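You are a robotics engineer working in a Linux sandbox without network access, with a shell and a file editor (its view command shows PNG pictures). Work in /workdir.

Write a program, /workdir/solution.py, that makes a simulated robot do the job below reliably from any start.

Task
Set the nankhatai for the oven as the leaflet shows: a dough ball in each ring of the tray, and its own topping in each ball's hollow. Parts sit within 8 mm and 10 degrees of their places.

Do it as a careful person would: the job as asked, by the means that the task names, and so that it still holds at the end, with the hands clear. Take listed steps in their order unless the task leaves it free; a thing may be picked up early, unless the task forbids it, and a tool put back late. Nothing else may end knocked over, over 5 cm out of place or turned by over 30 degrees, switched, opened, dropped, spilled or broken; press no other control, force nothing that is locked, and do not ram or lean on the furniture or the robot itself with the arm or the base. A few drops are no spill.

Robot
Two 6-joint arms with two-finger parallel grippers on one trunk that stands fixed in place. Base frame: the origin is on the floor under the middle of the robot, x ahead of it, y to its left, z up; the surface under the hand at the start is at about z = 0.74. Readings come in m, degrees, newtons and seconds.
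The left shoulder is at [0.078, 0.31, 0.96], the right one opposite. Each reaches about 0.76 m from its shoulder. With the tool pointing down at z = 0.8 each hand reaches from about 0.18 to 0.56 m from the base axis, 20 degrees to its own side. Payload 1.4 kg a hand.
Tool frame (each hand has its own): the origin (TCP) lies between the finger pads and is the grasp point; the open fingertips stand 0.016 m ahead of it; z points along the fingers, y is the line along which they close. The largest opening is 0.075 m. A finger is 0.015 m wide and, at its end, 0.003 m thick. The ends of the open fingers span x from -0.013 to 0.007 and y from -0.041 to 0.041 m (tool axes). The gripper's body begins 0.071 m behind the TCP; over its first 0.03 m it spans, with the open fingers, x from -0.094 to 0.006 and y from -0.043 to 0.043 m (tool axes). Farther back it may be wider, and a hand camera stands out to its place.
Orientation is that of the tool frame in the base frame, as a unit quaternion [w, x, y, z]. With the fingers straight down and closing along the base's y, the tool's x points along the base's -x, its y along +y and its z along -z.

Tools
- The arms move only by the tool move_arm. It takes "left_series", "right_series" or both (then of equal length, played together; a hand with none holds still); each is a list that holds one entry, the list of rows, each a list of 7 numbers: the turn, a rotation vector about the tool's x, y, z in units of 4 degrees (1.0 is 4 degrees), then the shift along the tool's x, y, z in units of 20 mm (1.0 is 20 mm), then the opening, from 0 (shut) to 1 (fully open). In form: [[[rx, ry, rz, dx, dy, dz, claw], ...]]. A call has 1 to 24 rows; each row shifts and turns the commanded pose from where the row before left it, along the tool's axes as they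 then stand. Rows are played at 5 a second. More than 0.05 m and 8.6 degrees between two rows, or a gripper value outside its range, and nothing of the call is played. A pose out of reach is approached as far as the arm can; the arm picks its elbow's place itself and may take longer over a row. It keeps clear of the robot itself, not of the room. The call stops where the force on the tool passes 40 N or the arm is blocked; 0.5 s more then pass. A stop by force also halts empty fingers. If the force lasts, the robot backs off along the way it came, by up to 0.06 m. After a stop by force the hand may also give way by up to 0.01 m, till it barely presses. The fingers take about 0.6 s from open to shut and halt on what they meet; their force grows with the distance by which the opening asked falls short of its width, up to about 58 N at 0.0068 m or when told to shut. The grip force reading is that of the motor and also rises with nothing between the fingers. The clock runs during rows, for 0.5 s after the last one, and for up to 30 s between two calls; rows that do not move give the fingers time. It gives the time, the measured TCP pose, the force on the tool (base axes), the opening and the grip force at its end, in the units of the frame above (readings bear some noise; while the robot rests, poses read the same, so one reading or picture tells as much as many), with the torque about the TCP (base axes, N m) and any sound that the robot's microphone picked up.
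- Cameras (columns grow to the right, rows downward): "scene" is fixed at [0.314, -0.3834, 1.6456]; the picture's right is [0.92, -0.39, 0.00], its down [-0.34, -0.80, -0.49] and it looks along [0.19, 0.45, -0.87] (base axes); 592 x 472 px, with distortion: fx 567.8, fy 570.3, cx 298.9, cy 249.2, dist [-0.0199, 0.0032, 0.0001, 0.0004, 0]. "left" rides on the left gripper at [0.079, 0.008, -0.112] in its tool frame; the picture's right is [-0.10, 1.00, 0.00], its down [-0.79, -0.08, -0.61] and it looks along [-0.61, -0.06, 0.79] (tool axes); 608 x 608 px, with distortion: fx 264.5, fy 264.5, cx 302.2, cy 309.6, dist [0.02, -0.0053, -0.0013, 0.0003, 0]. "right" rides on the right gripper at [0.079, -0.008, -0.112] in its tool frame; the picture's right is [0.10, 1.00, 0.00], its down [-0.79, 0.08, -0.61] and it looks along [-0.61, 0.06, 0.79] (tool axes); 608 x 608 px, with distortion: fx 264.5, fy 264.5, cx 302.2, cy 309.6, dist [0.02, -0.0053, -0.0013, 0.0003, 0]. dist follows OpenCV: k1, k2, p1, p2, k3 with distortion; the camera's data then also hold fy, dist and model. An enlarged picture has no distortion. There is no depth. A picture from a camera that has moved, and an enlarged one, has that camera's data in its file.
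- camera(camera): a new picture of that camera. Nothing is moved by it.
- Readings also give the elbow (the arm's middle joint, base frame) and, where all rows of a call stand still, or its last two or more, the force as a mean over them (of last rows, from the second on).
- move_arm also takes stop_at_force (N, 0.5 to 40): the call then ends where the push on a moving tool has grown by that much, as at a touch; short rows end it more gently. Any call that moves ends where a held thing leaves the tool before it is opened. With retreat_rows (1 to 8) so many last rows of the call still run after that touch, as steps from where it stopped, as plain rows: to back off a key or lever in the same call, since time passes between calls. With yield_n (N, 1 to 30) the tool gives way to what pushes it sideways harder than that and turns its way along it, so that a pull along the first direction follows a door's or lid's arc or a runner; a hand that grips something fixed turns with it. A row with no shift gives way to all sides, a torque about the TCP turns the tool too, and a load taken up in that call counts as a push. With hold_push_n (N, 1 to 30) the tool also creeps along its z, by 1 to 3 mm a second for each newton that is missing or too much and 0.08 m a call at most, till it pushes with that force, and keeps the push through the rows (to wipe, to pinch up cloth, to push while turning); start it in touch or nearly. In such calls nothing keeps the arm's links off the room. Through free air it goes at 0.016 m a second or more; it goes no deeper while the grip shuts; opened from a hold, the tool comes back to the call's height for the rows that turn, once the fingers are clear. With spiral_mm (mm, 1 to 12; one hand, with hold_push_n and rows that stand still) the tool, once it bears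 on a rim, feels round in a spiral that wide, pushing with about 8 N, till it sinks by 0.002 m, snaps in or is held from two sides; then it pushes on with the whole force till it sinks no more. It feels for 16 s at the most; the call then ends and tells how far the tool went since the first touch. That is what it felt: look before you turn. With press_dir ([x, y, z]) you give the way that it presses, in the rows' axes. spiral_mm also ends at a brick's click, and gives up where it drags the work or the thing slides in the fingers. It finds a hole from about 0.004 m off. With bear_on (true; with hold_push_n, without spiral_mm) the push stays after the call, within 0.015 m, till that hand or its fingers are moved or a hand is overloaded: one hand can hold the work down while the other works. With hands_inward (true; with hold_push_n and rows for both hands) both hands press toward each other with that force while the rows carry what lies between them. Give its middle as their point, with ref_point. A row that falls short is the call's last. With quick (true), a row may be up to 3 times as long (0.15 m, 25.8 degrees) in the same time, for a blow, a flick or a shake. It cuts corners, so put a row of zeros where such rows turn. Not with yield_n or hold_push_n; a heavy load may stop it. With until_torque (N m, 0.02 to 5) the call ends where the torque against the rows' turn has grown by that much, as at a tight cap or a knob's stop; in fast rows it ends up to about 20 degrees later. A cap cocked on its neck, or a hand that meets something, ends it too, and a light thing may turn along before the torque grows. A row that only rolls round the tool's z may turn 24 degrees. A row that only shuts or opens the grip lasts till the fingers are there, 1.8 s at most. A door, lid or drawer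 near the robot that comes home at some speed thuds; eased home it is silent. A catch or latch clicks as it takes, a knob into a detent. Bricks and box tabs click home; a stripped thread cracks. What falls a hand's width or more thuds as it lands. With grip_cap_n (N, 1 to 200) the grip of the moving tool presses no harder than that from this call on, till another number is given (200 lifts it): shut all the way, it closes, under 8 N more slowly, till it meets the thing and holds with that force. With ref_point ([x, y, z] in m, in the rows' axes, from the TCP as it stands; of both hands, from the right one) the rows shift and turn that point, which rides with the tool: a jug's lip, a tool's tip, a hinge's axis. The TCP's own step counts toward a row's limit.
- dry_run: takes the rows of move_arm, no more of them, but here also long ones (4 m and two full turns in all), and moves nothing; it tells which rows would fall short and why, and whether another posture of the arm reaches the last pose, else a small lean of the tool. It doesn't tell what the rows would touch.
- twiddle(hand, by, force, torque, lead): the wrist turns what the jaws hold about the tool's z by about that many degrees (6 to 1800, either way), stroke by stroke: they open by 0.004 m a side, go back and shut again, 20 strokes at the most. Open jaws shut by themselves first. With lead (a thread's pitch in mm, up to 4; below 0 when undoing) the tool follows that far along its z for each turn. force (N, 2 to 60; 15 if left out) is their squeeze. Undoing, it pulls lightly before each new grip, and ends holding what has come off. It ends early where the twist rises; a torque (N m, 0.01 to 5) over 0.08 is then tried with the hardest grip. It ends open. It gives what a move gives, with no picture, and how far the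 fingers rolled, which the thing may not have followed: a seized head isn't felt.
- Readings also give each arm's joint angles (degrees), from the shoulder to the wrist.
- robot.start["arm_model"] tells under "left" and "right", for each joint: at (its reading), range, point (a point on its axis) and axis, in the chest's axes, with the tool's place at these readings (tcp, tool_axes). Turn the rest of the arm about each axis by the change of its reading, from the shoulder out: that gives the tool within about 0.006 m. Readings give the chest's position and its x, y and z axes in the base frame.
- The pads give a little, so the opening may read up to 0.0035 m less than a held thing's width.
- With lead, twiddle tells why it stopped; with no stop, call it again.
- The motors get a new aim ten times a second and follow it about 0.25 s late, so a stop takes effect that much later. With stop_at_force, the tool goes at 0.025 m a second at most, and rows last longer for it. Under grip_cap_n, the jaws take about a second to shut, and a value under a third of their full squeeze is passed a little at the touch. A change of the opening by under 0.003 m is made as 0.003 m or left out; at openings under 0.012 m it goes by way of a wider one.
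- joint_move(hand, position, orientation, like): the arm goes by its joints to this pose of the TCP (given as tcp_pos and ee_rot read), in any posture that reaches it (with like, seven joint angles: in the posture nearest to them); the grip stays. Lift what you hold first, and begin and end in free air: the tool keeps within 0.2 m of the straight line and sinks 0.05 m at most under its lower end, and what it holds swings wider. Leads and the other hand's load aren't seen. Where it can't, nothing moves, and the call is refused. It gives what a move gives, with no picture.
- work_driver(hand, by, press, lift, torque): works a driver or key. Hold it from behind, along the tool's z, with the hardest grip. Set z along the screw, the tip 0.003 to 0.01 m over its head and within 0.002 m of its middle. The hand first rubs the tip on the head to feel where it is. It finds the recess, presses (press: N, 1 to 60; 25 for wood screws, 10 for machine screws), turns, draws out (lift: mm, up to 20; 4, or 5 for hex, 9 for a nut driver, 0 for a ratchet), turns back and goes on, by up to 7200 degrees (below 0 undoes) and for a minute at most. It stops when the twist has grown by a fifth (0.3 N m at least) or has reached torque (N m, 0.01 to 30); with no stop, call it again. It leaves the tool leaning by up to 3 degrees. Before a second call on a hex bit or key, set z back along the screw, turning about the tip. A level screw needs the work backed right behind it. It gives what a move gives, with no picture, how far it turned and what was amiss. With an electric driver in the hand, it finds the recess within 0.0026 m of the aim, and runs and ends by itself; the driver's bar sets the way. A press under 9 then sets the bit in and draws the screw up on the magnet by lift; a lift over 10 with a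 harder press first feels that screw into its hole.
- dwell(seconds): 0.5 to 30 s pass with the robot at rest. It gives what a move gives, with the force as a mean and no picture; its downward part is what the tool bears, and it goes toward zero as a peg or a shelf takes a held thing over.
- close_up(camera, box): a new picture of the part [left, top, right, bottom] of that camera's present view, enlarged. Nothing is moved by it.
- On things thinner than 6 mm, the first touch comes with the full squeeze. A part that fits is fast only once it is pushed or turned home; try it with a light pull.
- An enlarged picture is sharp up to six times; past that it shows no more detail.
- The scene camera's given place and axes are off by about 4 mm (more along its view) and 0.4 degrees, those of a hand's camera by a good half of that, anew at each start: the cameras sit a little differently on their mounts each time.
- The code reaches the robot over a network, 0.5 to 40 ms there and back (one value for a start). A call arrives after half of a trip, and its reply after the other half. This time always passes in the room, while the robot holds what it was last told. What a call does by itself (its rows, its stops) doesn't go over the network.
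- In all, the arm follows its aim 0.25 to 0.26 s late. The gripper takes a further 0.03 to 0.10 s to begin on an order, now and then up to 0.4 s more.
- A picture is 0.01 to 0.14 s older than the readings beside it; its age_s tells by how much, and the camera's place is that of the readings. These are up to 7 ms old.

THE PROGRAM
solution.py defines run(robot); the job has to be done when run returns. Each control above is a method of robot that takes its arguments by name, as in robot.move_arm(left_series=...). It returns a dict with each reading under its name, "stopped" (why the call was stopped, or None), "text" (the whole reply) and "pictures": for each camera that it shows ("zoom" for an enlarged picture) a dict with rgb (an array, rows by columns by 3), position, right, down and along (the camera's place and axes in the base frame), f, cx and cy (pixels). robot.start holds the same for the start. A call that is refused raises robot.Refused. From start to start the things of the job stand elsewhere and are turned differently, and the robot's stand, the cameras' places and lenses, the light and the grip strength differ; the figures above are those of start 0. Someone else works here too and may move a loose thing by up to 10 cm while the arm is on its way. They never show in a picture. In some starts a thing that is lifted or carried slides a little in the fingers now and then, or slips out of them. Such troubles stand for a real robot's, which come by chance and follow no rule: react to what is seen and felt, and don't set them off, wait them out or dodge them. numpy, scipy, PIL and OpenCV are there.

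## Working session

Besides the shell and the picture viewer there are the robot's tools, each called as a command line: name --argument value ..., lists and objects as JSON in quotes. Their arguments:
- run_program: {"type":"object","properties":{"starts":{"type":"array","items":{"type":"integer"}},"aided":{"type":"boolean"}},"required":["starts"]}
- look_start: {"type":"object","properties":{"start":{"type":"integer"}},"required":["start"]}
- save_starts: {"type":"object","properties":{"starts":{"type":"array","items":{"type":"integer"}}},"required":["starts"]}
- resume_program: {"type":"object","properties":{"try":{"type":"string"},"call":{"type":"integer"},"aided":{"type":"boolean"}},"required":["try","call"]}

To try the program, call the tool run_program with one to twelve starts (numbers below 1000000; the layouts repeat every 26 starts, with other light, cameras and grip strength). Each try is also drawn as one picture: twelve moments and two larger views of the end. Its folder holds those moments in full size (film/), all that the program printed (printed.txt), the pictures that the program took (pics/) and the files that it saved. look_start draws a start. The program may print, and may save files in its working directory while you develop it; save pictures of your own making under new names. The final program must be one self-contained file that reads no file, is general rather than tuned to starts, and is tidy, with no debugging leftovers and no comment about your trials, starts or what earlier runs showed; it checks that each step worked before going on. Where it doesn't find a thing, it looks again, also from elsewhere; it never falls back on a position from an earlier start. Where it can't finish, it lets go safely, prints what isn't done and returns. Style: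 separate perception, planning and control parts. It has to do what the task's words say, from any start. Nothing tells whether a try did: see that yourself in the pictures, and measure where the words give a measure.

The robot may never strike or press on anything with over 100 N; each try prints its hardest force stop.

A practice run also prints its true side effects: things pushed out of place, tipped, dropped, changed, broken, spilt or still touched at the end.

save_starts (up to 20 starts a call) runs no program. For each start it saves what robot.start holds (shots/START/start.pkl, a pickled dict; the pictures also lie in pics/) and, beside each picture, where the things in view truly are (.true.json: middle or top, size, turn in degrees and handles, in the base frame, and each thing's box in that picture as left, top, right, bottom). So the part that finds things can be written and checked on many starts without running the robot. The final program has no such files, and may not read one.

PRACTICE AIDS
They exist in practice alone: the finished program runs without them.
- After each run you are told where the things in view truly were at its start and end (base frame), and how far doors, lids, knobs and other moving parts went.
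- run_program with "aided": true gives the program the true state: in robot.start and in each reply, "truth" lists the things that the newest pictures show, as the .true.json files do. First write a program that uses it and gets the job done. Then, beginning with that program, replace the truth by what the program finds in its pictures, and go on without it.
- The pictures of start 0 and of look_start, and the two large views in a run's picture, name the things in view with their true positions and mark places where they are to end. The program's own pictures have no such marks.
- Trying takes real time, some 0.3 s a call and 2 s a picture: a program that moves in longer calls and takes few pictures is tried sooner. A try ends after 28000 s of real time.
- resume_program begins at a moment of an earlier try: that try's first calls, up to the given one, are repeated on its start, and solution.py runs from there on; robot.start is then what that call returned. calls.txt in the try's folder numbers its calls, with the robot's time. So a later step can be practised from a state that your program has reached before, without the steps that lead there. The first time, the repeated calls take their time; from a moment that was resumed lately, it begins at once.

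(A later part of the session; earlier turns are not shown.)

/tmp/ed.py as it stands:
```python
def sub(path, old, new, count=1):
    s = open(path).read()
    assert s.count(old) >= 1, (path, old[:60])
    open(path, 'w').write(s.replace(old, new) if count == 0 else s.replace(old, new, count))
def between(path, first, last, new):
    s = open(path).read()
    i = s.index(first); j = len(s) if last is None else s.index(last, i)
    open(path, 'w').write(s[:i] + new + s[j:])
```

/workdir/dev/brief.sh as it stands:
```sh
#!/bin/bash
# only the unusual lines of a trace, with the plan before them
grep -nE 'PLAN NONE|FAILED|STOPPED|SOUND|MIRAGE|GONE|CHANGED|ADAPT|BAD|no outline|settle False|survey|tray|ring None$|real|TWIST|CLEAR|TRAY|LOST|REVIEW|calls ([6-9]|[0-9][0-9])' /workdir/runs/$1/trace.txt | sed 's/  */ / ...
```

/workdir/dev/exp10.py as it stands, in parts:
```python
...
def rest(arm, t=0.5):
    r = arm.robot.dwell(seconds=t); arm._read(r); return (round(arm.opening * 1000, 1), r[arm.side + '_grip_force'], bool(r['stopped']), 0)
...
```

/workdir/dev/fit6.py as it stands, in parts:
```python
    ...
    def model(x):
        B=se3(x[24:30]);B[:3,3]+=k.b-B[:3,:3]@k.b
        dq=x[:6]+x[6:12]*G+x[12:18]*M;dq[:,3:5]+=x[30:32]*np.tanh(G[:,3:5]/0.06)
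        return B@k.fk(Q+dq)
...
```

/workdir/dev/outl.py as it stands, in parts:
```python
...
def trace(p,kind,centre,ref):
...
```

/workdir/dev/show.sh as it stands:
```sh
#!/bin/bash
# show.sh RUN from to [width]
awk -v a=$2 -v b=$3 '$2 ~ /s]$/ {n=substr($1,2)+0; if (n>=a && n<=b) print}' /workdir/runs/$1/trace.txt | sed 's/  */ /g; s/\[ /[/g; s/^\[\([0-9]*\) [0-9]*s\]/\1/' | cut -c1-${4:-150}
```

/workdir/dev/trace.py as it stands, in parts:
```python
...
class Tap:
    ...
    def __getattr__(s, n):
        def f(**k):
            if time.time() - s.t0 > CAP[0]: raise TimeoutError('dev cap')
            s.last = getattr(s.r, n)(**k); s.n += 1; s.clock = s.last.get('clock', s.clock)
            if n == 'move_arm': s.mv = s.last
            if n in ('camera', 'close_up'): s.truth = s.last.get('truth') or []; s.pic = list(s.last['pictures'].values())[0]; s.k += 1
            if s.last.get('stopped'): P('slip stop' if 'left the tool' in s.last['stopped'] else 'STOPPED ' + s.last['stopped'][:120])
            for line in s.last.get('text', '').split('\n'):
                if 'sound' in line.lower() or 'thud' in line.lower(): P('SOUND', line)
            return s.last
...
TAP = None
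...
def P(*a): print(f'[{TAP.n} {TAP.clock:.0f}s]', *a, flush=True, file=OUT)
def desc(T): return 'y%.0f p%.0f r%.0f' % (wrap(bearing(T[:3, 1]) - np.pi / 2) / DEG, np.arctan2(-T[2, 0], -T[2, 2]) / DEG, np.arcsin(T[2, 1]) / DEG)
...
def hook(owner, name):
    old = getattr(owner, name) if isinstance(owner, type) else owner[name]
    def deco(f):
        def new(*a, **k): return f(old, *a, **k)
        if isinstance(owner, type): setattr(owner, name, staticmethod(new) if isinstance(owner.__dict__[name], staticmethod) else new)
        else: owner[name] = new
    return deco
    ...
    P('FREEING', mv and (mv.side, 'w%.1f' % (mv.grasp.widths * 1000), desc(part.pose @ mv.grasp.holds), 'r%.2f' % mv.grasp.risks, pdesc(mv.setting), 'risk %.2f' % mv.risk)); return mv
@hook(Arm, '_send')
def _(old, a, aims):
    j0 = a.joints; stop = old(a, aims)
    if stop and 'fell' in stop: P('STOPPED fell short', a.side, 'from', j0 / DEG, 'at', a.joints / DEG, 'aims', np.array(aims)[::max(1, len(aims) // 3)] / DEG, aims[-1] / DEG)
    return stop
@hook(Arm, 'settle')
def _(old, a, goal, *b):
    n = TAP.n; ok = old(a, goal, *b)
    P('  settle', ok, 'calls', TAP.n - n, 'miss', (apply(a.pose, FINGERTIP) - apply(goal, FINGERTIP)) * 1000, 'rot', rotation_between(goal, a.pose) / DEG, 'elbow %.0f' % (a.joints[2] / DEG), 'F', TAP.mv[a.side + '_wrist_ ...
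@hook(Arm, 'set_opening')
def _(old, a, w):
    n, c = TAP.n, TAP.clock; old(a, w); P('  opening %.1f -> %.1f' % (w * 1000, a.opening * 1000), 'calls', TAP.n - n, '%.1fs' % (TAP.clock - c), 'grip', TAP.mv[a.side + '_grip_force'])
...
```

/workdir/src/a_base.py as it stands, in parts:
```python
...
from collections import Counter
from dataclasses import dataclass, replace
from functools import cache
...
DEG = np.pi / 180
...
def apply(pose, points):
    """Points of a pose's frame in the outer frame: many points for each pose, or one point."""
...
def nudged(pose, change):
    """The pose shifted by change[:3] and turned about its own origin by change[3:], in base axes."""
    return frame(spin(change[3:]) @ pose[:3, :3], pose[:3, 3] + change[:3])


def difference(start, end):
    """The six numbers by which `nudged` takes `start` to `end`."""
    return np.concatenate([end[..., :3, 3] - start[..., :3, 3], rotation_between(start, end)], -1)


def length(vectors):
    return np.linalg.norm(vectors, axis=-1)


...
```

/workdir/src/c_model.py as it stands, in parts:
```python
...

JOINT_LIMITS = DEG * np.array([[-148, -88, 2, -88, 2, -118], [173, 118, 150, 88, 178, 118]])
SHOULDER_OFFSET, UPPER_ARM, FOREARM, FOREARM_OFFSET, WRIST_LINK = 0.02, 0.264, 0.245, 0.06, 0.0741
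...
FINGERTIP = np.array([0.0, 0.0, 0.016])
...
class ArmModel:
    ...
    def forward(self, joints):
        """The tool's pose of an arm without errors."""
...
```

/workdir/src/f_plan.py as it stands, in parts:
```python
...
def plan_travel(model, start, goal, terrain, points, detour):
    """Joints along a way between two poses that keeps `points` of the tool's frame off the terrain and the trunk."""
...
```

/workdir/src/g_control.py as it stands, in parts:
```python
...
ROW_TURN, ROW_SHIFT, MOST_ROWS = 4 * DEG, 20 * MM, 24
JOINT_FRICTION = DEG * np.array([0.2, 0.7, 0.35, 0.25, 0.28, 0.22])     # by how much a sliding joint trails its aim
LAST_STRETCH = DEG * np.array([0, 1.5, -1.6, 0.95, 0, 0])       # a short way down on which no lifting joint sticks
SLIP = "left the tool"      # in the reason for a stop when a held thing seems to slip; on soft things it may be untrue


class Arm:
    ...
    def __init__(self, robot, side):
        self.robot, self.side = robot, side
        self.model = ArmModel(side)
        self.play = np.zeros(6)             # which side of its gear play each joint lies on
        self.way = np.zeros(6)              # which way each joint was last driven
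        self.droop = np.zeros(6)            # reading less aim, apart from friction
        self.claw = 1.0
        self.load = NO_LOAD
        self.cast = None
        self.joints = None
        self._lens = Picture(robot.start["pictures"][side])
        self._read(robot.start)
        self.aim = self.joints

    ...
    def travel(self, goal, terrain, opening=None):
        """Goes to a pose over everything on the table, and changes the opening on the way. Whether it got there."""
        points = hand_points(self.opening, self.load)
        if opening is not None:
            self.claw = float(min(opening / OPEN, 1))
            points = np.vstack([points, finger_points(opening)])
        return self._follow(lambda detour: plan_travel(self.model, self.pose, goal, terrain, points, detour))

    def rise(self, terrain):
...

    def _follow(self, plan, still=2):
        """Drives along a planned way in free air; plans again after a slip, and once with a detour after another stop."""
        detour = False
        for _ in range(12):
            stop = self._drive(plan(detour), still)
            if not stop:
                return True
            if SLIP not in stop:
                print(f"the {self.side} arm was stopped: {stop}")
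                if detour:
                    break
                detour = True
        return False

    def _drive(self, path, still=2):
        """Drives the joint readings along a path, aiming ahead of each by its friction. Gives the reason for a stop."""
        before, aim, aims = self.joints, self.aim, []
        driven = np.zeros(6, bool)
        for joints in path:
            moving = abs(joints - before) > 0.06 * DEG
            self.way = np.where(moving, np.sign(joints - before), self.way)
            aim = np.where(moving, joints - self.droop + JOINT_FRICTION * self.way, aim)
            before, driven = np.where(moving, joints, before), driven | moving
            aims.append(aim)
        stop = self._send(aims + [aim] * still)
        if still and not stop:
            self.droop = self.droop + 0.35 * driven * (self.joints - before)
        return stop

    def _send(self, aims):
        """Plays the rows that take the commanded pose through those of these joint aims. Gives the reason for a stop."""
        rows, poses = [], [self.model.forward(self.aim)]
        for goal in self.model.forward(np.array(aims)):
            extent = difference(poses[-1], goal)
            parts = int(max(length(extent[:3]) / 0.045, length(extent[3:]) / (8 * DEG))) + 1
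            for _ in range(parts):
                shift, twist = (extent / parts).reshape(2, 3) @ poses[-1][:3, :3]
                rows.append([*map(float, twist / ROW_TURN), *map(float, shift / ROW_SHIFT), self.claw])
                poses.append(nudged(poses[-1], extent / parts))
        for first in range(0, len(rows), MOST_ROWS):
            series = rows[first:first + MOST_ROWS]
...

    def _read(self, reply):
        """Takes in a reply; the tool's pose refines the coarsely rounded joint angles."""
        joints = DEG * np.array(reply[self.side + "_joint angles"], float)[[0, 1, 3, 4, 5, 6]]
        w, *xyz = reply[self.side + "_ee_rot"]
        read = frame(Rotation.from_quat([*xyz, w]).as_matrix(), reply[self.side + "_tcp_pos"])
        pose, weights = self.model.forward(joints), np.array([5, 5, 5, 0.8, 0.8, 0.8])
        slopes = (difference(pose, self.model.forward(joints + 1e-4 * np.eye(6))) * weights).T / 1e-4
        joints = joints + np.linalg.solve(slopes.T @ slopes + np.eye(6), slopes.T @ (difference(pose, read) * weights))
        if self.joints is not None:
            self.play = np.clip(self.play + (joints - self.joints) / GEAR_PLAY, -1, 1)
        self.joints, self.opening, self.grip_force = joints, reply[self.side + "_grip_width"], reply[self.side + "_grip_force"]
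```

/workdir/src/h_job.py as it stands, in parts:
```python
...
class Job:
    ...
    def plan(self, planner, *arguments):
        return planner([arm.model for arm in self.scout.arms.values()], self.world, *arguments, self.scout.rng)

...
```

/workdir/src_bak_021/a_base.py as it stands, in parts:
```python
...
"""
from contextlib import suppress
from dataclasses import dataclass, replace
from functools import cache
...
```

View /workdir/viz/a.png

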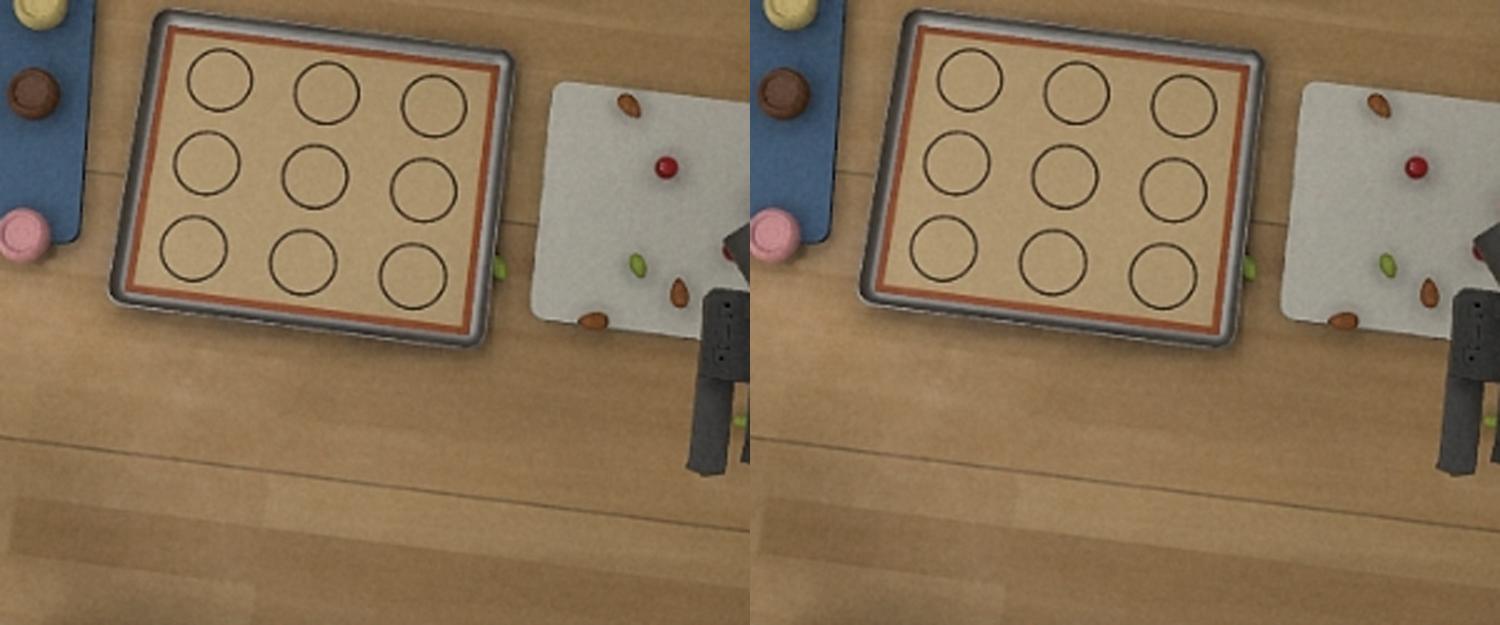

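```bash
cd /workdir && cp -r src src_bak_029 && python - <<'E'
exec(open('/tmp/ed.py').read())
p='src/c_model.py'
sub(p,'JOINT_LIMITS = DEG * np.array([[-148, -88, 2, -88, 2, -118], [173, 118, 150, 88, 178, 118]])',
 '# The ranges of the joints; the first is cut short where the arm would swing into the other one at rest.\nJOINT_LIMITS = DEG * np.array([[-148, -88, 16, -88, 2, -118], [59, 118, 150, 88, 178, 118]])')
p='src/g_control.py'
sub(p,'''on soft things it may be untrue
''','''on soft things it may be untrue
SHORT = "out of reach"      # in a reply when the arm has only come near a row's pose
''')
sub(p,'''        self.claw = 1.0
''','''        self.adrift = False                 # whether the robot's commanded pose may differ from the aim
        self.claw = 1.0
''')
sub(p,'''        return self._follow(lambda detour: plan_travel(self.model, self.pose, goal, terrain, points, detour))
''','''        arrived = self._follow(lambda detour: plan_travel(self.model, self.pose, goal, terrain, points, detour))
        if arrived and self.adrift:
            self._anchor()
        return arrived
''')
between(p,'    def _follow(','    def _read(','''    def _follow(self, plan, still=2):
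        """Drives along a planned way in free air; plans again after a slip, and once with a detour after another stop."""
        detour = False
        for _ in range(12):
            stop = self._drive(plan(detour), still)
            if not stop:
                return True
            if SLIP not in stop:
                if detour:
                    break
                detour = True
        return False

    def _drive(self, path, still=2):
        """Drives the joint readings along a path, aiming ahead of each by its friction. Gives the reason for a stop."""
        before, aim, aims = self.joints, self.aim, []
        driven = np.zeros(6, bool)
        for joints in path:
            moving = abs(joints - before) > 0.06 * DEG
            self.way = np.where(moving, np.sign(joints - before), self.way)
            aim = np.where(moving, joints - self.droop + JOINT_FRICTION * self.way, aim)
            before, driven = np.where(moving, joints, before), driven | moving
            aims.append(np.clip(aim, *JOINT_LIMITS))
        stop = self._send(aims + aims[-1:] * still)
        if still and not stop:
            lag = driven * (self.joints - before)
            self.adrift |= abs(lag).max() > 3 * DEG
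            self.droop = np.clip(self.droop + 0.35 * lag, -MOST_DROOP, MOST_DROOP)
        return stop

    def _send(self, aims):
        """Plays the rows that take the commanded pose through those of these joint aims. Gives the reason for a stop."""
        rows, pose = [], self.model.forward(self.aim)
        for goal in self.model.forward(np.array(aims)):
            extent = difference(pose, goal)
            parts = int(max(length(extent[:3]) / 0.045, length(extent[3:]) / (8 * DEG))) + 1
            for _ in range(parts):
                shift, twist = (extent / parts).reshape(2, 3) @ pose[:3, :3]
                rows.append([*map(float, twist / ROW_TURN), *map(float, shift / ROW_SHIFT), self.claw])
                pose = nudged(pose, extent / parts)
        for first in range(0, len(rows), MOST_ROWS):
            reply = self.robot.move_arm(**{self.side + "_series": [rows[first:first + MOST_ROWS]]})
            self._read(reply)
            if reply["stopped"] or SHORT in reply["text"]:
                self.aim, self.adrift = self.joints - (0 if reply["stopped"] else self.droop), True
                return reply["stopped"] or SHORT
        self.aim = aims[-1]
        return None

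    def _anchor(self):
        """Rows only add to the commanded pose, which a stop changes. This sets it to the aim outright."""
        pose = self.model.forward(self.aim)
        *xyz, w = Rotation.from_matrix(pose[:3, :3]).as_quat().tolist()
        with suppress(self.robot.Refused):
            reply = self.robot.joint_move(hand=self.side, position=pose[:3, 3].tolist(), orientation=[w, *xyz],
                                          like=np.insert(self.aim / DEG, 2, 0).tolist())
            self._read(reply)
            self.adrift = bool(reply["stopped"])

''')
sub(p,'SLIP = "left','MOST_DROOP = 2.5 * DEG\nSLIP = "left')
sub('src/a_base.py','from dataclasses','from contextlib import suppress\nfrom dataclasses')
p='dev/trace.py'
sub(p,"if n == 'move_arm': s.mv = s.last","if n in ('move_arm', 'joint_move'): s.mv = s.last")
between(p,"@hook(Arm, '_send')","@hook(Arm, 'settle')","""@hook(Arm, '_send')
def _(old, a, aims):
    j0 = a.joints; stop = old(a, aims)
    if stop == SHORT: P('STOPPED fell short', [l[-110:] for l in TAP.mv['text'].split('\\n') if SHORT in l], a.side, 'from', j0 / DEG, 'at', a.joints / DEG, 'aims', aims[-1] / DEG)
    elif stop and SLIP not in stop: P('   where', a.side, apply(a.pose, FINGERTIP) * 1000, desc(a.pose), 'from', j0 / DEG, 'at', a.joints / DEG, 'to', aims[-1] / DEG, 'F', TAP.mv[a.side + '_wrist_force'])
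    return stop
@hook(Arm, '_anchor')
def _(old, a):
    j0, p0 = a.joints, a.pose; old(a); P('  anchor', 'FAILED' if a.adrift else '', (a.joints - j0) / DEG, (a.pose - p0)[:3, 3] * 1000, 'droop', a.droop / DEG)
""")
E
grep -c "slip stop" runs/026_*/trace.txt; grep -n "STOPPED" runs/026_start8/trace.txt runs/026_start23/trace.txt | grep -v "fell short" | cut -c1-220
```

```text
runs/026_start1/trace.txt:11
runs/026_start11/trace.txt:7
runs/026_start13/trace.txt:10
runs/026_start14/trace.txt:12
runs/026_start19/trace.txt:11
runs/026_start23/trace.txt:9
runs/026_start3/trace.txt:12
runs/026_start6/trace.txt:11
runs/026_start7/trace.txt:10
runs/026_start8/trace.txt:7
runs/026_start8/trace.txt:785:[1574 3179s] STOPPED stopped in row 7 (left hand): the force on the tool passed its limit at 40 N (the readings are from after the stop); the
runs/026_start8/trace.txt:816:[1596 3231s] STOPPED stopped in row 6 (left hand): the force on the tool passed its limit at 40 N (the readings are from after the stop); the
runs/026_start8/trace.txt:877:[1640 3338s] STOPPED stopped in row 5 (left hand): the force on the tool passed its limit at 40 N (the readings are from after the stop); the
runs/026_start23/trace.txt:716:[1419 2903s] STOPPED stopped in row 13 (left hand): the force on the tool passed its limit at 40 N (the readings are from after the stop); th
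runs/026_start23/trace.txt:798:[1483 3002s] STOPPED stopped in row 4 (left hand): the arm was blocked (forearm on the other arm); the commanded pose is now the measured one
runs/026_start23/trace.txt:857:[1553 3149s] STOPPED stopped in row 9 (left hand): the force on the tool passed its limit at 40 N (the readings are from after the stop); the
runs/026_start23/trace.txt:1086:[1806 3646s] STOPPED stopped in row 7 (right hand): the force on the tool passed its limit at 40 N (the readings are from after the stop); th
```

```bash
cd /workdir && python - <<'E'
exec(open('/tmp/ed.py').read())
p='src/g_control.py'
sub(p,'''            aim = np.where(moving, joints - self.droop + JOINT_FRICTION * self.way, aim)
            before, driven = np.where(moving, joints, before), driven | moving
            aims.append(np.clip(aim, *JOINT_LIMITS))
        stop = self._send(aims + aims[-1:] * still)
''','''            lead = JOINT_FRICTION * self.way - self.droop
            aim = np.where(moving, np.clip(joints + lead, *JOINT_LIMITS), aim)
            before, driven = np.where(moving, aim - lead, before), driven | moving
            aims.append(aim)
        stop = self._send(aims + [aim] * still)
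''')
E
dev/show.sh 026_start8 1555 1576 200; echo; dev/show.sh 026_start23 1400 1420 200; echo; dev/show.sh 026_start23 1795 1807 200
```

```text
1556 remeasure cocoa [-0.4 -0.4 0.4] ok | err [2.7 -84.7 0.9] true t0 dyaw 0
1557 remeasure pistachio [0.9 0.3 0.3] ok | err [114.0 259.4 18.3] true t0 dyaw -89
1557 PLAN pistachio left w11.4 gap9.0 y-3 p47 r-0 r0.37 -> ring 6 [470.0 216.8 763.0] t0 yaw-90 y-92 p47 r-0 drop 0.8 risk 0.52 0.4s
1557 FREEING None
1558 STOPPED fell short left from [37.6 54.8 66.3 51.2 77.2 -67.3] at [63.2 63.2 57.7 37.9 122.3 36.7] aims [[43.4 54.2 57.2 62.8 76.0 -62.5]
1560 remeasure pistachio [-0.5 0.2 -0.3] ok | err [-0.6 0.0 -0.3] true t0 dyaw 0
1561 STOPPED fell short left from [66.3 66.9 45.0 43.1 130.8 57.8] at [65.7 66.9 45.7 42.8 130.8 56.5] aims [[72.7 67.9 36.4 54.1 129.2 62.0]
1561 settle False calls 1 miss [18.6 15.4 49.1] rot [1.9 0.5 -1.4] elbow 46 F [0.1, -0.8, 0.2]
1562 TRANSFER FAILED
1563 STOPPED fell short left from [65.8 66.1 46.3 43.1 130.8 56.5] at [-30.4 13.8 109.8 57.3 90.0 9.4] aims [[70.2 64.7 38.6 55.1 127.9 59.3]
1569 inspect pistachio [358.4 -209.7 745.0] t0 yaw-1 16 | err [0.8 -1.0 0.0] true t0 dyaw 0 
1569 PLAN pistachio left w11.4 gap9.0 y-1 p48 r0 r0.39 -> ring 6 [470.0 216.8 763.0] t0 yaw-90 y-90 p48 r0 drop 0.8 risk 0.55 0.4s
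1569 FREEING None
1571 STOPPED fell short left from [-36.0 9.4 118.1 53.6 91.0 3.3] at [64.9 65.2 59.2 39.2 132.5 61.8] aims [[-28.2 10.6 108.1 65.0 90.0 8.2]
1572 STOPPED fell short left from [64.9 65.2 59.2 39.2 132.5 61.8] at [64.9 65.2 59.2 39.1 132.5 61.8] aims [[70.1 62.6 40.8 60.0 130.2 64.0]
1573 TRANSFER FAILED
1574 STOPPED stopped in row 7 (left hand): the force on the tool passed its limit at 40 N (the readings are from after the stop); the
1575 STOPPED fell short left from [50.5 61.1 63.7 40.8 125.0 53.8] at [-26.5 12.1 105.2 67.2 89.5 10.8] aims [[54.9 55.0 52.6 60.4 122.2 56.5]

1402 hold [0.0 -0.0 0.0] [0.1 -0.0 -0.1] ok w13.3/3.2N t4 | err [1.1 0.1 -1.0] true t3 dyaw -1
1405 settle True calls 3 miss [-0.1 0.2 -0.9] rot [0.1 0.3 -0.0] elbow 45 F [-6.9, -0.3, -0.1]
1406 opening 20.8 -> 21.3 calls 1 0.9s grip 0.1
1408 STOPPED fell short left from [1.1 65.9 44.0 58.7 114.5 93.0] at [-11.7 70.9 38.0 66.4 72.8 99.8] aims [[4.2 59.0 40.5 69.9 114.0 98.2]
1412 STOPPED fell short left from [-12.2 64.3 50.3 56.8 71.2 99.5] at [-3.4 53.1 76.9 21.6 119.0 55.4] aims [[-7.7 57.2 48.8 65.8 75.0 102.7]
1414 inspect almond [620.2 309.7 762.5] t0 yaw-93 15 | err [-1.6 -0.9 0.5] true t0 dyaw -1 PLACE off [-4.2 -0.7 -0.0] turn 0.8 ring 0
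1415 STOPPED fell short left from [-3.0 53.5 72.5 28.7 120.8 54.1] at [-19.1 48.1 78.9 43.8 94.2 33.4] aims [[-0.8 46.5 71.8 39.1 120.1 57.1]
1417 no outline almond [446.5 373.3 757.0]
1419 STOPPED stopped in row 13 (left hand): the force on the tool passed its limit at 40 N (the readings are from after the stop); th
1420 STOPPED fell short left from [-2.4 27.3 134.3 -11.9 123.6 75.0] at [4.2 18.9 130.0 8.3 127.6 83.6] aims [[2.2 13.0 129.3 10.0 126.5 81.0]

1795 remeasure almond [0.7 0.0 -0.2] ok | err [-1.7 0.6 0.3] true t180 dyaw -0
1797 settle True calls 2 miss [0.3 0.6 -1.0] rot [-0.2 -0.5 0.3] elbow 102 F [-1.2, -0.8, 3.6]
1798 opening 12.3 -> 13.1 calls 1 1.0s grip 4.0
1799 hold [0.0 0.0 0.0] [0.0 0.0 0.0] BAD,BAD w13.1/4.0N t178 | err [-1.4 0.8 -0.7] true t177 dyaw 1
1801 STOPPED fell short right from [18.2 45.4 100.1 45.6 40.9 -111.1] at [31.2 18.6 113.4 54.4 91.2 -71.7] aims [[26.0 55.0 91.9 36.3 44.2 -110.6]
1804 hold [-0.3 -0.0 0.1] [-0.0 0.1 -0.2] ok w13.1/4.2N t125 | err [-2.7 0.9 -0.4] true t125 dyaw 2
1805 STOPPED fell short right from [30.9 13.7 126.6 45.1 92.9 -71.8] at [0.6 58.2 90.4 70.1 84.3 -25.5] aims [[37.4 28.3 115.4 35.6 93.5 -71.7]
1806 STOPPED stopped in row 7 (right hand): the force on the tool passed its limit at 40 N (the readings are from after the stop); th
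```

```bash
cd /workdir && for s in 8 23 14 1; do echo == $s; grep -n "fell short" runs/026_start$s/trace.txt | head -1 | cut -c1-40; done; for s in 19 3; do echo == $s; dev/brief.sh 026_start$s 130 | grep -vE "hold|aims" | head -50; done
```

```text
== 8
308:[820 1564s] STOPPED fell short left 
== 23
130:[370 697s] STOPPED fell short left f
== 14
171:[481 965s] STOPPED fell short left f
== 1
161:[491 943s] STOPPED fell short left f
== 19
1:[3 5s] tray [ 543.7 81.0 744.0] t0 yaw-90
4:[48 103s] tray [ 543.7 81.0 744.0] t0 yaw-90
5:[74 151s] survey False [[192.0, 192.0], [224.0, 228.0]] rose(585,352)0.93 rose(538,451)0.93 rose(427,290)0.92 card(469,485)0.92 
111:[331 628s] inspect cocoa [476.1 -2.6 748.9] t164 yaw159 14 | err [-0.7 0.4 -3.1] true t0 dyaw 0 PLACE off [ 0.4 1.5 -3.6] turn
113:[336 643s] remeasure cocoa CHANGED BAD | err [-0.7 0.4 -3.1] true t0 dyaw 0
114:[337 644s] TRANSFER FAILED
255:[687 1303s] inspect pistachio [ 508.3 450.0 758.5] GONE | err [-10.0 -8.9 6.5] true t180 dyaw 98
291:[774 1476s] remeasure pistachio CHANGED BAD | err [ 92.4 -549.4 -2.7] true t180 dyaw -127
292:[775 1477s] TRANSFER FAILED
305:[801 1518s] no outline pistachio [614.3 -91.7 769.8]
308:[803 1521s] TRANSFER FAILED
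310:[829 1570s] survey False [[192.0, 192.0], [229.0, 230.0]] almo(645,-44)0.70 card(612,167)0.92 card(613,81)0.92 card(612,-4)0.9
311:[840 1602s] inspect pistachio [610.5 -89.6 745.5] t1 yaw-64 1,8,BAD5,29 | err [ 91.6 -548.6 -6.5] true t180 dyaw -137 
312:[840 1602s] PLAN NONE pistachio
322:[853 1624s] TRANSFER FAILED
347:[920 1743s] settle False calls 8 miss [ 0.4 0.7 3.5] rot [ 0.9 0.3 -0.1] elbow 99 F [-3.8, 0.0, 6.1]
348:[921 1744s] TRANSFER FAILED
363:[958 1813s] settle False calls 8 miss [ 1.2 0.5 3.3] rot [-1.4 -0.6 0.1] elbow 96 F [-2.4, -1.6, 5.5]
364:[959 1815s] TRANSFER FAILED
377:[987 1862s] no outline pistachio [ 480.4 451.2 760.0]
379:[988 1862s] inspect pistachio [ 480.4 451.2 760.0] GONE | err [-17.9 12.2 8.0] true t180 dyaw -15
382:[1002 1894s] remeasure pistachio CHANGED ok | err [-2.8 0.5 1.5] true t180 dyaw 1
383:[1003 1895s] TRANSFER FAILED
388:[1025 1940s] settle False calls 8 miss [ 2.5 1.0 7.2] rot [-0.9 -1.3 -0.1] elbow 105 F [-7.0, -4.1, 14.1]
389:[1026 1942s] TRANSFER FAILED
390:[1052 1988s] survey False [[193.0, 192.0], [229.0, 228.0]] almo(645,-44)0.70 card(612,167)0.92 card(613,81)0.92 card(612,-4)0.
402:[1092 2086s] inspect pistachio [ 477.2 80.0 763.5] t151 yaw-92 3,0,10 | err [ 0.5 0.1 1.5] true t180 dyaw -1 PLACE off [ 2.2 -
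404:[1092 2086s] TWIST -88 ('left', 'y-60 p7 r-0', 'y-120 p7 r-0', 'risk 0.10')
410:[1104 2116s] settle True calls 7 miss [ 0.4 -0.1 0.8] rot [-0.4 0.1 0.3] elbow 68 F [-2.8, 2.2, 0.3]
413:[1120 2144s] inspect pistachio [ 478.4 84.9 763.2] t159 yaw-160 9,2,10 | err [ 1.7 2.0 1.2] true t180 dyaw -1 PLACE off [ 1.7 
432:[1166 2228s] settle False calls 8 miss [ 0.0 -0.0 3.9] rot [-0.6 0.3 0.4] elbow 117 F [-0.7, 0.2, 11.2]
437:[1176 2240s] inspect pistachio [ 299.9 329.9 746.3] GONE | err [-2.5 11.2 2.3] true t180 dyaw -2
459:[1237 2355s] no outline pistachio [ 302.2 509.5 750.4]
461:[1238 2355s] inspect pistachio [ 302.2 509.5 750.4] GONE | err [ 25.0 -12.3 6.4] true t0 dyaw 13
466:[1260 2402s] settle False calls 8 miss [ 2.4 1.8 9.6] rot [ 0.7 1.1 -1.0] elbow 113 F [-0.3, -1.0, 19.8]
467:[1261 2404s] TRANSFER FAILED
474:[1269 2422s] remeasure pistachio CHANGED BAD | err [-0.4 1.1 -1.4] true t0 dyaw 1
475:[1270 2423s] TRANSFER FAILED
477:[1295 2464s] survey False [[193.0, 192.0], [229.0, 228.0]] almo(645,-44)0.70 card(612,167)0.92 card(613,81)0.92 card(612,-4)0.
482:[1318 2532s] settle True calls 7 miss [-1.0 -0.8 1.4] rot [-0.0 -0.0 0.2] elbow 125 F [-2.3, -1.5, 4.6]
488:[1335 2560s] settle False calls 8 miss [ 0.3 0.4 -2.2] rot [ 0.8 -0.6 0.1] elbow 60 F [-3.1, 1.3, 1.5]
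492:[1355 2594s] inspect pistachio [ 470.6 85.8 763.8] t25 yaw-93 2,2,7,3 | err [-3.1 2.9 1.8] true t0 dyaw 0 PLACE off [-6.2 3.3 
494:[1355 2594s] TWIST -87 ('left', 'y69 p8 r0', 'y9 p8 r0', 'risk 0.10')
500:[1370 2631s] settle False calls 9 miss [ 0.8 -0.8 -1.8] rot [-0.4 0.3 0.3] elbow 63 F [-4.0, 1.8, 0.3]
504:[1391 2666s] inspect pistachio [ 474.9 83.2 760.3] t165 yaw-153 3,2,8,9 | err [ 0.2 0.3 -1.7] true t0 dyaw -0 PLACE off [-2.0 
506:[1391 2666s] TWIST -27 ('left', 'y-105 p-4 r0', 'y-131 p-4 r0', 'risk 0.09')
515:[1421 2726s] inspect pistachio [ 472.0 85.1 763.9] t27 yaw-179 7,5,6,11 | err [-2.7 2.2 1.9] true t0 dyaw 1 PLACE off [-6.0 3.
524:[1452 2792s] inspect pistachio [ 480.9 82.2 760.9] t27 yaw-84 1,5,0,1 | err [ 0.2 0.3 -1.1] true t0 dyaw 1 PLACE off [ 3.0 0.7
526:[1452 2792s] TWIST 84 ('left', 'y-11 p9 r0', 'y49 p9 r0', 'risk 0.10')
527:[1454 2800s] remeasure cocoa CHANGED BAD | err [ 1.3 84.7 0.5] true t0 dyaw 0
== 3
1:[3 5s] tray [ 544.2 117.7 744.0] t0 yaw-89
4:[50 108s] tray [ 544.2 117.7 744.0] t0 yaw-89
5:[76 153s] survey False [[192.0, 191.0], [230.0, 228.0]] rose(533,494)0.93 rose(469,339)0.93 rose(629,406)0.92 card(471,509)0.92 
88:[285 553s] inspect cocoa [ 473.3 201.9 752.5] t0 yaw148 BAD6,90 | err [ 60.8 -209.0 -2.5] true t26 dyaw 0 PLACE off [-1.6 0.2 0
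168:[500 958s] no outline almond [298.3 -30.4 744.5]
169:[500 958s] remeasure almond CHANGED | err [ 83.7 -17.9 0.5] true t0 dyaw 0
170:[501 959s] TRANSFER FAILED
171:[503 962s] no outline almond [298.3 -30.4 744.5]
173:[504 962s] inspect almond [298.3 -30.4 744.5] GONE | err [ 83.7 -17.9 0.5] true t0 dyaw 0
175:[532 1012s] survey False [[192.0, 192.0], [230.0, 228.0]] pist(636,-71)0.98 pist(503,-289)0.95 pist(470,-195)0.92 cher(525,-70
200:[601 1162s] settle True calls 7 miss [ 0.5 -0.4 -0.5] rot [ 0.3 0.0 0.2] elbow 75 F [-3.2, 2.2, 1.1]
227:[676 1298s] settle True calls 6 miss [-0.5 0.2 1.6] rot [ 0.3 0.4 0.4] elbow 66 F [-3.5, -3.6, 0.6]
239:[705 1355s] settle False calls 1 miss [-2.2 -2.1 0.1] rot [-0.3 -0.0 -0.1] elbow 56 F [1.6, 1.5, 0.1]
243:[719 1373s] inspect pistachio [ 481.3 30.7 763.9] t43 yaw-90 32 | err [-21.6 319.8 18.9] true t0 dyaw -88 PLACE off [ 3.6 -1.0
252:[747 1430s] inspect pistachio [ 475.4 117.3 763.0] t0 yaw-100 9,27 | err [-27.8 406.4 18.0] true t0 dyaw -99 PLACE off [-1.1 -
294:[845 1589s] no outline pistachio [301.1 -30.9 751.1]
296:[846 1589s] inspect pistachio [301.1 -30.9 751.1] GONE | err [-173.6 -61.4 -10.9] true t0 dyaw -65
308:[871 1628s] inspect pistachio [ 300.1 -121.0 750.7] GONE | err [-174.3 -151.5 -11.3] true t0 dyaw 75
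319:[893 1662s] inspect pistachio [359.9 -59.7 750.3] GONE | err [-114.7 -90.0 -11.7] true t0 dyaw 119
334:[932 1733s] settle True calls 6 miss [ 0.6 -0.5 -0.1] rot [ 0.3 -0.4 0.3] elbow 68 F [-1.6, 1.7, 1.3]
345:[950 1758s] no outline pistachio [ 300.8 330.6 750.0]
347:[951 1758s] inspect pistachio [ 300.8 330.6 750.0] GONE | err [-175.1 300.1 -12.0] true t0 dyaw -151
351:[974 1808s] settle False calls 8 miss [ 0.9 -0.6 7.4] rot [-1.0 -0.3 0.5] elbow 111 F [-4.1, -0.4, 16.5]
352:[975 1810s] TRANSFER FAILED
365:[1001 1861s] ADAPT 6 -> (None, '[360.0 -0.0 745.1] t2 yaw-116')
381:[1058 1965s] inspect pistachio [ 475.3 115.7 760.3] t163 yaw-83 1,6,9,1 | err [ 0.2 85.8 -1.7] true t0 dyaw 7 PLACE off [-1.2 
383:[1058 1965s] TWIST 84 ('left', 'y-43 p8 r-0', 'y17 p8 r-0', 'risk 0.09')
391:[1074 1998s] inspect cocoa [ 477.1 119.8 749.2] t166 yaw133 10 | err [-0.1 0.9 -2.8] true t0 dyaw 0 PLACE off [ 1.0 3.1 -3.3] 
392:[1079 2006s] inspect pistachio [ 477.8 118.3 762.2] t23 yaw-24 11 | err [ 2.6 88.4 0.2] true t0 dyaw 66 PLACE off [-0.2 -0.4 1
393:[1079 2006s] CLEAR pistachio [ 473.5 200.9 763.0] False
395:[1084 2017s] CLEAR cocoa [ 477.1 119.8 749.2] True
401:[1089 2033s] remeasure cocoa CHANGED BAD | err [-0.1 0.9 -2.8] true t0 dyaw 0
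402:[1090 2034s] TRANSFER FAILED
407:[1100 2058s] inspect cocoa [ 477.7 119.1 752.5] t0 yaw0 BAD4,99 | err [ 0.5 0.2 0.5] true t0 dyaw 0 PLACE off [ 1.6 2.4 0.0] t
409:[1100 2058s] TWIST 25 ('left', 'y45 p4 r-0', 'y70 p4 r-0', 'risk 0.08')
415:[1115 2093s] settle False calls 8 miss [ 2.2 -0.7 -5.6] rot [ 0.1 -0.5 -0.1] elbow 76 F [-3.3, 1.8, 1.9]
418:[1133 2125s] inspect cocoa [ 476.9 119.5 752.5] MIRAGE BAD61,BAD14,BAD18,BAD0 | err [ 0.7 2.6 0.5] true t0 dyaw 0
421:[1144 2147s] REVIEW
434:[1172 2180s] remeasure cherry CHANGED ok | err [ 4.0 2.2 -1.0] true t0 dyaw 0
439:[1185 2197s] inspect almond [ 470.2 126.8 748.0] MIRAGE | err [-142.0 8.9 -14.0] true t0 dyaw 90
440:[1196 2214s] inspect almond [ 473.4 104.4 748.0] MIRAGE BAD0,BAD1,BAD2,BAD1 | err [-138.7 -13.5 -14.0] true t0 dyaw 90
441:[1196 2214s] inspect almond [ 485.3 119.1 748.0] MIRAGE | err [-126.9 1.3 -14.0] true t0 dyaw 90
445:[1226 2269s] survey False [[192.0, 192.0], [228.0, 229.0]] card(611,204)0.92 card(612,119)0.92 card(612,34)0.91 rose(542,202)0
448:[1232 2297s] TWIST -28 ('left', 'y72 p3 r-0', 'y44 p3 r-0', 'risk 0.07')
449:[1234 2303s] remeasure cocoa CHANGED BAD | err [-0.4 0.1 0.5] true t0 dyaw 0
450:[1235 2304s] TRANSFER FAILED
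452:[1251 2330s] inspect pistachio [ 472.4 117.9 763.8] t21 yaw27 1,5,2,5 | err [-2.7 88.0 1.8] true t0 dyaw 118 PLACE off [-3.4 0
454:[1251 2330s] TWIST -27 ('left', 'y87 p1 r0', 'y61 p1 r0', 'risk 0.07')
463:[1275 2382s] inspect pistachio [ 471.7 119.7 763.1] t2 yaw1 2,5,11 | err [-3.5 89.8 1.1] true t0 dyaw 91 PLACE off [-4.1 1.2 0
473:[1303 2432s] REVIEW
```

```bash
cd /workdir && cat src/d_percept2.py
```

```text
# ---- Colours ------------------------------------------------------------------------

def tint(colours):
    return -np.diff(np.log(colours + 4), axis=-1)


def tint_distances(colours, cast):
    """How far colours are from each material's."""
    u, v = np.moveaxis(tint(colours) - cast.astype(np.float32), -1, 0)
    distances = {}
    for name, ((u0, v0), (u1, v1)) in TINTS.items():
        du, dv = u1 - u0, v1 - v0
        share = np.clip(((u - u0) * du + (v - v0) * dv) / (du * du + dv * dv), 0, 1)
        distances[name] = np.hypot(u - u0 - share * du, v - v0 - share * dv)
    return distances


def likeness(distances, name):
    """From 0 to 1: over a half where a colour is nearer to this material's than to any other."""
    own, rival = distances[name], np.min([distances[other] for other in TINTS if other not in same_colour(name)], 0)
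    return np.clip(0.5 + (rival - own) / (rival + own + 0.02), 0, 1)


# ---- The exact pose of a part -------------------------------------------------------

SPOKES = heading(np.linspace(0, 2 * np.pi, 90, endpoint=False))[:, :2]
FINE_SPOKES = heading(np.linspace(0, 2 * np.pi, 240, endpoint=False))[:, :2]
PATCH_CELL = 0.1 * MM
MOST_MISFIT = 1.5        # of an outline that is a part's own, in units of its noise
STRAINS = np.array([np.diag([1.0, 0, 0]), np.diag([0, 1.0, 0]), [[0, 0.5, 0], [0.5, 0, 0], [0, 0, 0]]])


@dataclass
class Outline:
    """A part's outline in a plane through it that faces the camera."""

    plane: np.ndarray
    distance: float
    points: np.ndarray
    normals: np.ndarray
    patch: np.ndarray       # the picture in that plane

    @property
    def eye(self):
        return apply(self.plane, [0, 0, -self.distance])

    def offset(self, point):
        """How far a point is from the ray through the outline's middle."""
        return length(apply(inverse(self.plane), point)[:2])


def facing(eye, point):
    along = unit(point - eye)
    right = unit(np.cross(along, [0.001, 0, 1]))
    return frame(np.column_stack([right, np.cross(along, right), along]), point)


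def best_loop(score, stiffness):
    """The smooth closed path with the best sum over an array of spokes by radii."""
    radii = np.arange(score.shape[1])
    cost = stiffness * (radii[:, None] - radii) ** 2
    total, sources = np.zeros(len(radii)), []
    for spoke in range(-15, len(score) + 15):
        options = total[:, None] - cost
        sources.append(options.argmax(0))
        total = options[sources[-1], radii] + score[spoke % len(score)]
    path = [total.argmax()]
    for source in sources[:0:-1]:
        path.append(source[path[-1]])
    return np.array(path[::-1][15:-15])


def trace_outline(picture, kind, guess):
    """The outline of a part of this kind that shows near a guessed place, or None."""
    size = SHAPES[kind].radius
    cells = int((size + 5 * MM) / PATCH_CELL)
    square = PATCH_CELL * np.dstack([*np.meshgrid(*2 * [np.arange(-cells, cells + 1)]), np.zeros(2 * [2 * cells + 1])])
    plane, coarse = facing(picture.eye, guess), 1.3 * square[::5, ::5]
    colours = cv2.blur(picture.sample(apply(plane, coarse)), (2, 2))
    alike, middle = coarse[likeness(tint_distances(colours, picture.cast), kind) > 0.5], np.zeros(3)
    for _ in range(8):
        near = alike[length(alike - middle) < size + MM]
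        if len(near) < 60:
            return None
        middle = near.mean(0)
    plane = facing(picture.eye, apply(plane, middle))
    patch = picture.sample(apply(plane, square))

    radii = np.arange(0.2 * size, size + 4 * MM, 0.08 * MM)
    polar = (SPOKES[:, None] * radii[:, None] / PATCH_CELL + cells).astype(np.float32)
    colours = cv2.remap(cv2.GaussianBlur(patch, (0, 0), 1.2), polar, None, cv2.INTER_LINEAR)
    alike = np.cumsum(np.pad(likeness(tint_distances(colours, picture.cast), kind), ((0, 0), (15, 15)), "edge"), 1)
    ending = (2 * alike[:, 15:-15] - alike[:, :-30] - alike[:, 30:]) / 15
    colours = cv2.GaussianBlur(np.sqrt(cv2.remap(patch, polar, None, cv2.INTER_LINEAR) + 4), (0, 1), 1.2)
    edge = length(np.gradient(colours, axis=1))
    path = best_loop(ending + 0.8 * edge / (edge + 0.1), 0.12 * (0.08 * MM / (radii * 2 * np.pi / len(SPOKES))) ** 2)
    points = SPOKES * radii[path][:, None]
    normals = unit(np.roll(points, -3, 0) - np.roll(points, 3, 0))[:, ::-1] * [1, -1]
    clear = ending[np.arange(len(path)), path] > 0.3
    if clear.mean() < 0.45:
        return None
    return Outline(plane, length(plane[:3, 3] - picture.eye), points[clear], normals[clear], patch)


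def trial_rotations(shape):
    """Rotations spread over all the ways in which a part can lie."""
    if not shape.is_round:
        yaw, pitch, roll = combinations(*(DEG * np.arange(*steps) for steps in ((0, 360, 15), (-60, 61, 20), (0, 360, 30))))
        return turn(2, yaw) @ turn(1, pitch) @ turn(0, roll)
    count = 1700 if shape is CHERRY else 200
    return turn(2, 2.39996 * np.arange(count)) @ turn(1, np.arccos(np.linspace(1, -1, count)))


def match_roughly(shape, outline, rotations):
    """How badly the part's outline matches under each rotation, and where its middle then shows."""
    points, normals = outline.points[::3], outline.normals[::3]
    reach = ((normals @ outline.plane[:3, :2].T @ rotations).astype(np.float32) @ shape.corners.T.astype(np.float32))
    gaps = (points * normals).sum(1) - reach.max(-1)
    middles = gaps @ np.linalg.pinv(normals).T
    return np.log1p(((gaps - middles @ normals.T) / (0.4 * MM)) ** 2).mean(1), middles


def match_cherry(outline, rotations):
    """How well a cherry's rim and sharp edges show under each rotation, and where its middle then shows.

    Reflections hide its colour near the rim, so the traced outline only tells where to search.
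    """
    middles = match_roughly(CHERRY, outline, rotations)[1]
    down, right = np.gradient(cv2.GaussianBlur(np.sqrt(outline.patch + 4), (0, 0), 1.3), axis=(0, 1))
    edges = np.array([length(np.cos(angle) * right + np.sin(angle) * down) for angle in np.arange(8) * np.pi / 8])
    grain, side = np.median(edges), len(down)
    edges = np.array([cv2.dilate(np.maximum(edge - cv2.GaussianBlur(edge, (0, 0), 3), 0), disc(1)) for edge in edges])
    edges = (edges / (edges + 1.5 * grain + 0.005)).ravel()
    shifts = np.column_stack(combinations(*2 * [np.arange(-8, 9, 2)]))

    def strength(points, normals, weights):
        flat = (points[..., :2] + middles[:, None]) * outline.distance / (outline.distance + points[..., 2:])
        column, row = np.moveaxis(np.clip(np.rint(flat / PATCH_CELL).astype(int) + side // 2, 8, side - 9), -1, 0)
        cells = (np.rint(bearing(normals) * 8 / np.pi).astype(int) % 8 * side + row) * side + column
        return np.einsum("rp,rps->rs", weights, edges[cells[..., None] + shifts @ [1, side]] - 0.27) / len(spokes)

    spokes = heading(np.linspace(0, 2 * np.pi, 24, endpoint=False))
    local = frame(outline.plane[:3, :3].T @ rotations)
    corners = apply(local, CHERRY.corners)
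    rim = np.take_along_axis(corners, (corners @ spokes.T).argmax(1)[..., None], 1)
    score = strength(rim, spokes, np.ones(rim.shape[:2])) - 0.001 * (shifts ** 2).sum(1)
    for radius, height, *slopes in CHERRY_CREASES:
        away = np.max([apply(local, np.cos(slope) * spokes + np.sin(slope) * UP)[..., 2] for slope in slopes], 0)
        normals = np.cross(apply(local, np.cross(UP, spokes)), UP)
        score += 1.5 * strength(apply(local, radius * spokes + height * UP), normals, np.clip(-4 * away - 0.3, 0, 1))
    return score.max(1), middles + PATCH_CELL * shifts[score.argmax(1)]


def pose_doubt(shifts, turns, axes=np.eye(3)):
    """What a pose may be off by, one error to a column: spreads along and about some axes."""
    return np.kron(np.eye(2), axes) * np.r_[np.broadcast_to(shifts, 3), np.broadcast_to(turns, 3)]


def refine_pose(shape, outlines, pose, prior, doubt):
    """Fits a pose to outlines and a doubtful prior. Gives it, its cost and its misfit."""
    count, noise = len(outlines), 0.12 * MM
    # Fitted along with it: each outline's shift (the last one is trusted), each one's swelling, the part's strains.
    spreads = np.r_[[0.7 * MM] * (2 * count - 2), [0.03 * MM] * 2, [0.06 * MM] * count, [shape.softness] * len(STRAINS)]
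    stiffness, slack = block_diag(np.linalg.inv(doubt @ doubt.T), np.diag(spreads ** -2)), 0 * spreads
    damping = stiffness + np.diag(np.r_[[0] * 3, [20] * 3, slack])
    strained = shape.corners @ STRAINS
    for _ in range(12):
        slopes, gaps = [], []
        corners = shape.corners + np.tensordot(slack[3 * count:], strained, 1)
        for number, outline in enumerate(outlines):
            shift = slice(2 * number, 2 * number + 2)
            local = apply(inverse(outline.plane) @ pose, corners)
            flat = local[:, :2] * outline.distance / (outline.distance + local[:, 2:]) + slack[shift]
            reach = FINE_SPOKES @ flat.T
            beyond = outline.points @ FINE_SPOKES.T - reach.max(1)
            side = beyond.argmax(1)
            normals, corner = FINE_SPOKES[side], reach.argmax(1)[side]
            points = apply(outline.plane, np.column_stack([outline.points, local[corner, 2]]))
            pushes = np.column_stack([normals, -(normals * outline.points).sum(1) / outline.distance])
            pushes = pushes @ outline.plane[:3, :3].T
            own = np.zeros((len(side), len(slack)))
            own[:, shift], own[:, 2 * count + number] = normals, 1
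            own[:, 3 * count:] = (strained[:, corner] * (pushes @ pose[:3, :3])).sum(-1).T
            slopes.append(np.hstack([pushes, np.cross(points - pose[:3, 3], pushes), own]))
            gaps.append(beyond.max(1) - slack[2 * count + number])
        slopes, gaps = np.vstack(slopes), np.concatenate(gaps)
        weights, state = 0.5 / (noise ** 2 + gaps ** 2), np.r_[difference(prior, pose), slack]
        change = np.linalg.solve((slopes.T * weights) @ slopes + damping, slopes.T @ (weights * gaps) - stiffness @ state)
        pose, slack = nudged(pose, change[:6]), slack + change[6:]
    cost = 0.5 * np.log1p((gaps / noise) ** 2).sum() + state @ stiffness @ state
    return pose, cost, np.percentile(abs(gaps), 60) / noise


def lies_differently(shape, poses, pose):
    """The angle by which poses of a part are turned from one pose; a round part's own turn does not count."""
    if shape.is_round:
        return np.arccos(np.clip(poses[..., :3, 2] @ pose[:3, 2], -1, 1))
    return length(rotation_between(pose, poses))


@dataclass
class Fit:
    pose: np.ndarray
    matches: bool       # the outlines are those of such a part
    lead: float         # by how much it beats the best fit that lies another way


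def triangulate(outlines, middles, guess, doubt):
    """The point near a doubtful guess that shows at these middles of the outlines; the last one is trusted most."""
    stiffness = np.linalg.inv(doubt @ doubt.T)[:3, :3]
    pull = stiffness @ guess[:3, 3]
    for outline, middle in zip(outlines, middles):
        point = apply(outline.plane, np.r_[middle, 0])
        along = unit(point - outline.eye)
        across = (np.eye(3) - np.outer(along, along)) / (0.1 * MM if outline is outlines[-1] else 0.7 * MM) ** 2
        stiffness, pull = stiffness + across, pull + across @ point
    return np.linalg.solve(stiffness, pull)


def fit_cherry(outlines, rotations, guess, doubt):
    scores, middles = map(np.array, zip(*(match_cherry(outline, rotations) for outline in outlines)))
    total = scores.sum(0)
    best = total.argmax()
    pose = frame(rotations[best], triangulate(outlines, middles[:, best], guess, doubt))
    others = total[lies_differently(CHERRY, rotations, pose) > 25 * DEG]
    return Fit(pose, scores[:, best].mean() > 0.15, 60 * (total[best] - others.max(initial=-np.inf)))


def fit_part(shape, outlines, guess):
    """The pose that explains a part's outlines best; it is near the guess, but may lie any way."""
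    rotations, doubt = np.concatenate([trial_rotations(shape), guess[None, :3, :3]]), pose_doubt(8 * MM, 10.0)
    if shape is CHERRY:
        return fit_cherry(outlines, rotations, guess, doubt)
    costs, middles = map(np.array, zip(*(match_roughly(shape, outline, rotations) for outline in outlines)))
    order = np.argsort(costs.sum(0))[:200]
    centre, starts = triangulate(outlines, middles[:, order[0]], guess, doubt), []
    for start in frame(rotations[order], centre):
        if len(starts) < 4 and (not starts or lies_differently(shape, np.array(starts), start).min() > 35 * DEG):
            starts.append(start)
    if not shape.is_round:
        rolls = turn(0, DEG * np.arange(0, 360, 30)) @ turn(2, [[0], [np.pi]])
        starts += list(starts[0] @ frame(rolls).reshape(-1, 4, 4))
    fits = [refine_pose(shape, outlines, start, start, doubt) for start in starts + [frame(guess[:3, :3], centre)]]
    pose, cost, misfit = min(fits, key=lambda fit: fit[1])
    others = [fit[1] for fit in fits if lies_differently(shape, fit[0], pose) > 25 * DEG]
    return Fit(pose, misfit < MOST_MISFIT, min(others, default=np.inf) - cost)


def refit_part(shape, outline, expected, doubt):
    """The pose of a part that should lie as expected, by one outline; None if that does not match."""
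    if shape is CHERRY:
        fit = fit_cherry([outline], expected[None, :3, :3], expected, doubt)
        return fit.pose if fit.matches else None
    loosest = doubt[:, 3 + length(doubt[:, 3:].T).argmax()]
    fits = [refine_pose(shape, [outline], nudged(expected, step * loosest), expected, doubt) for step in (-1, 0, 1)]
    pose, _, misfit = min(fits, key=lambda fit: fit[1])
    return pose if misfit < MOST_MISFIT else None
```

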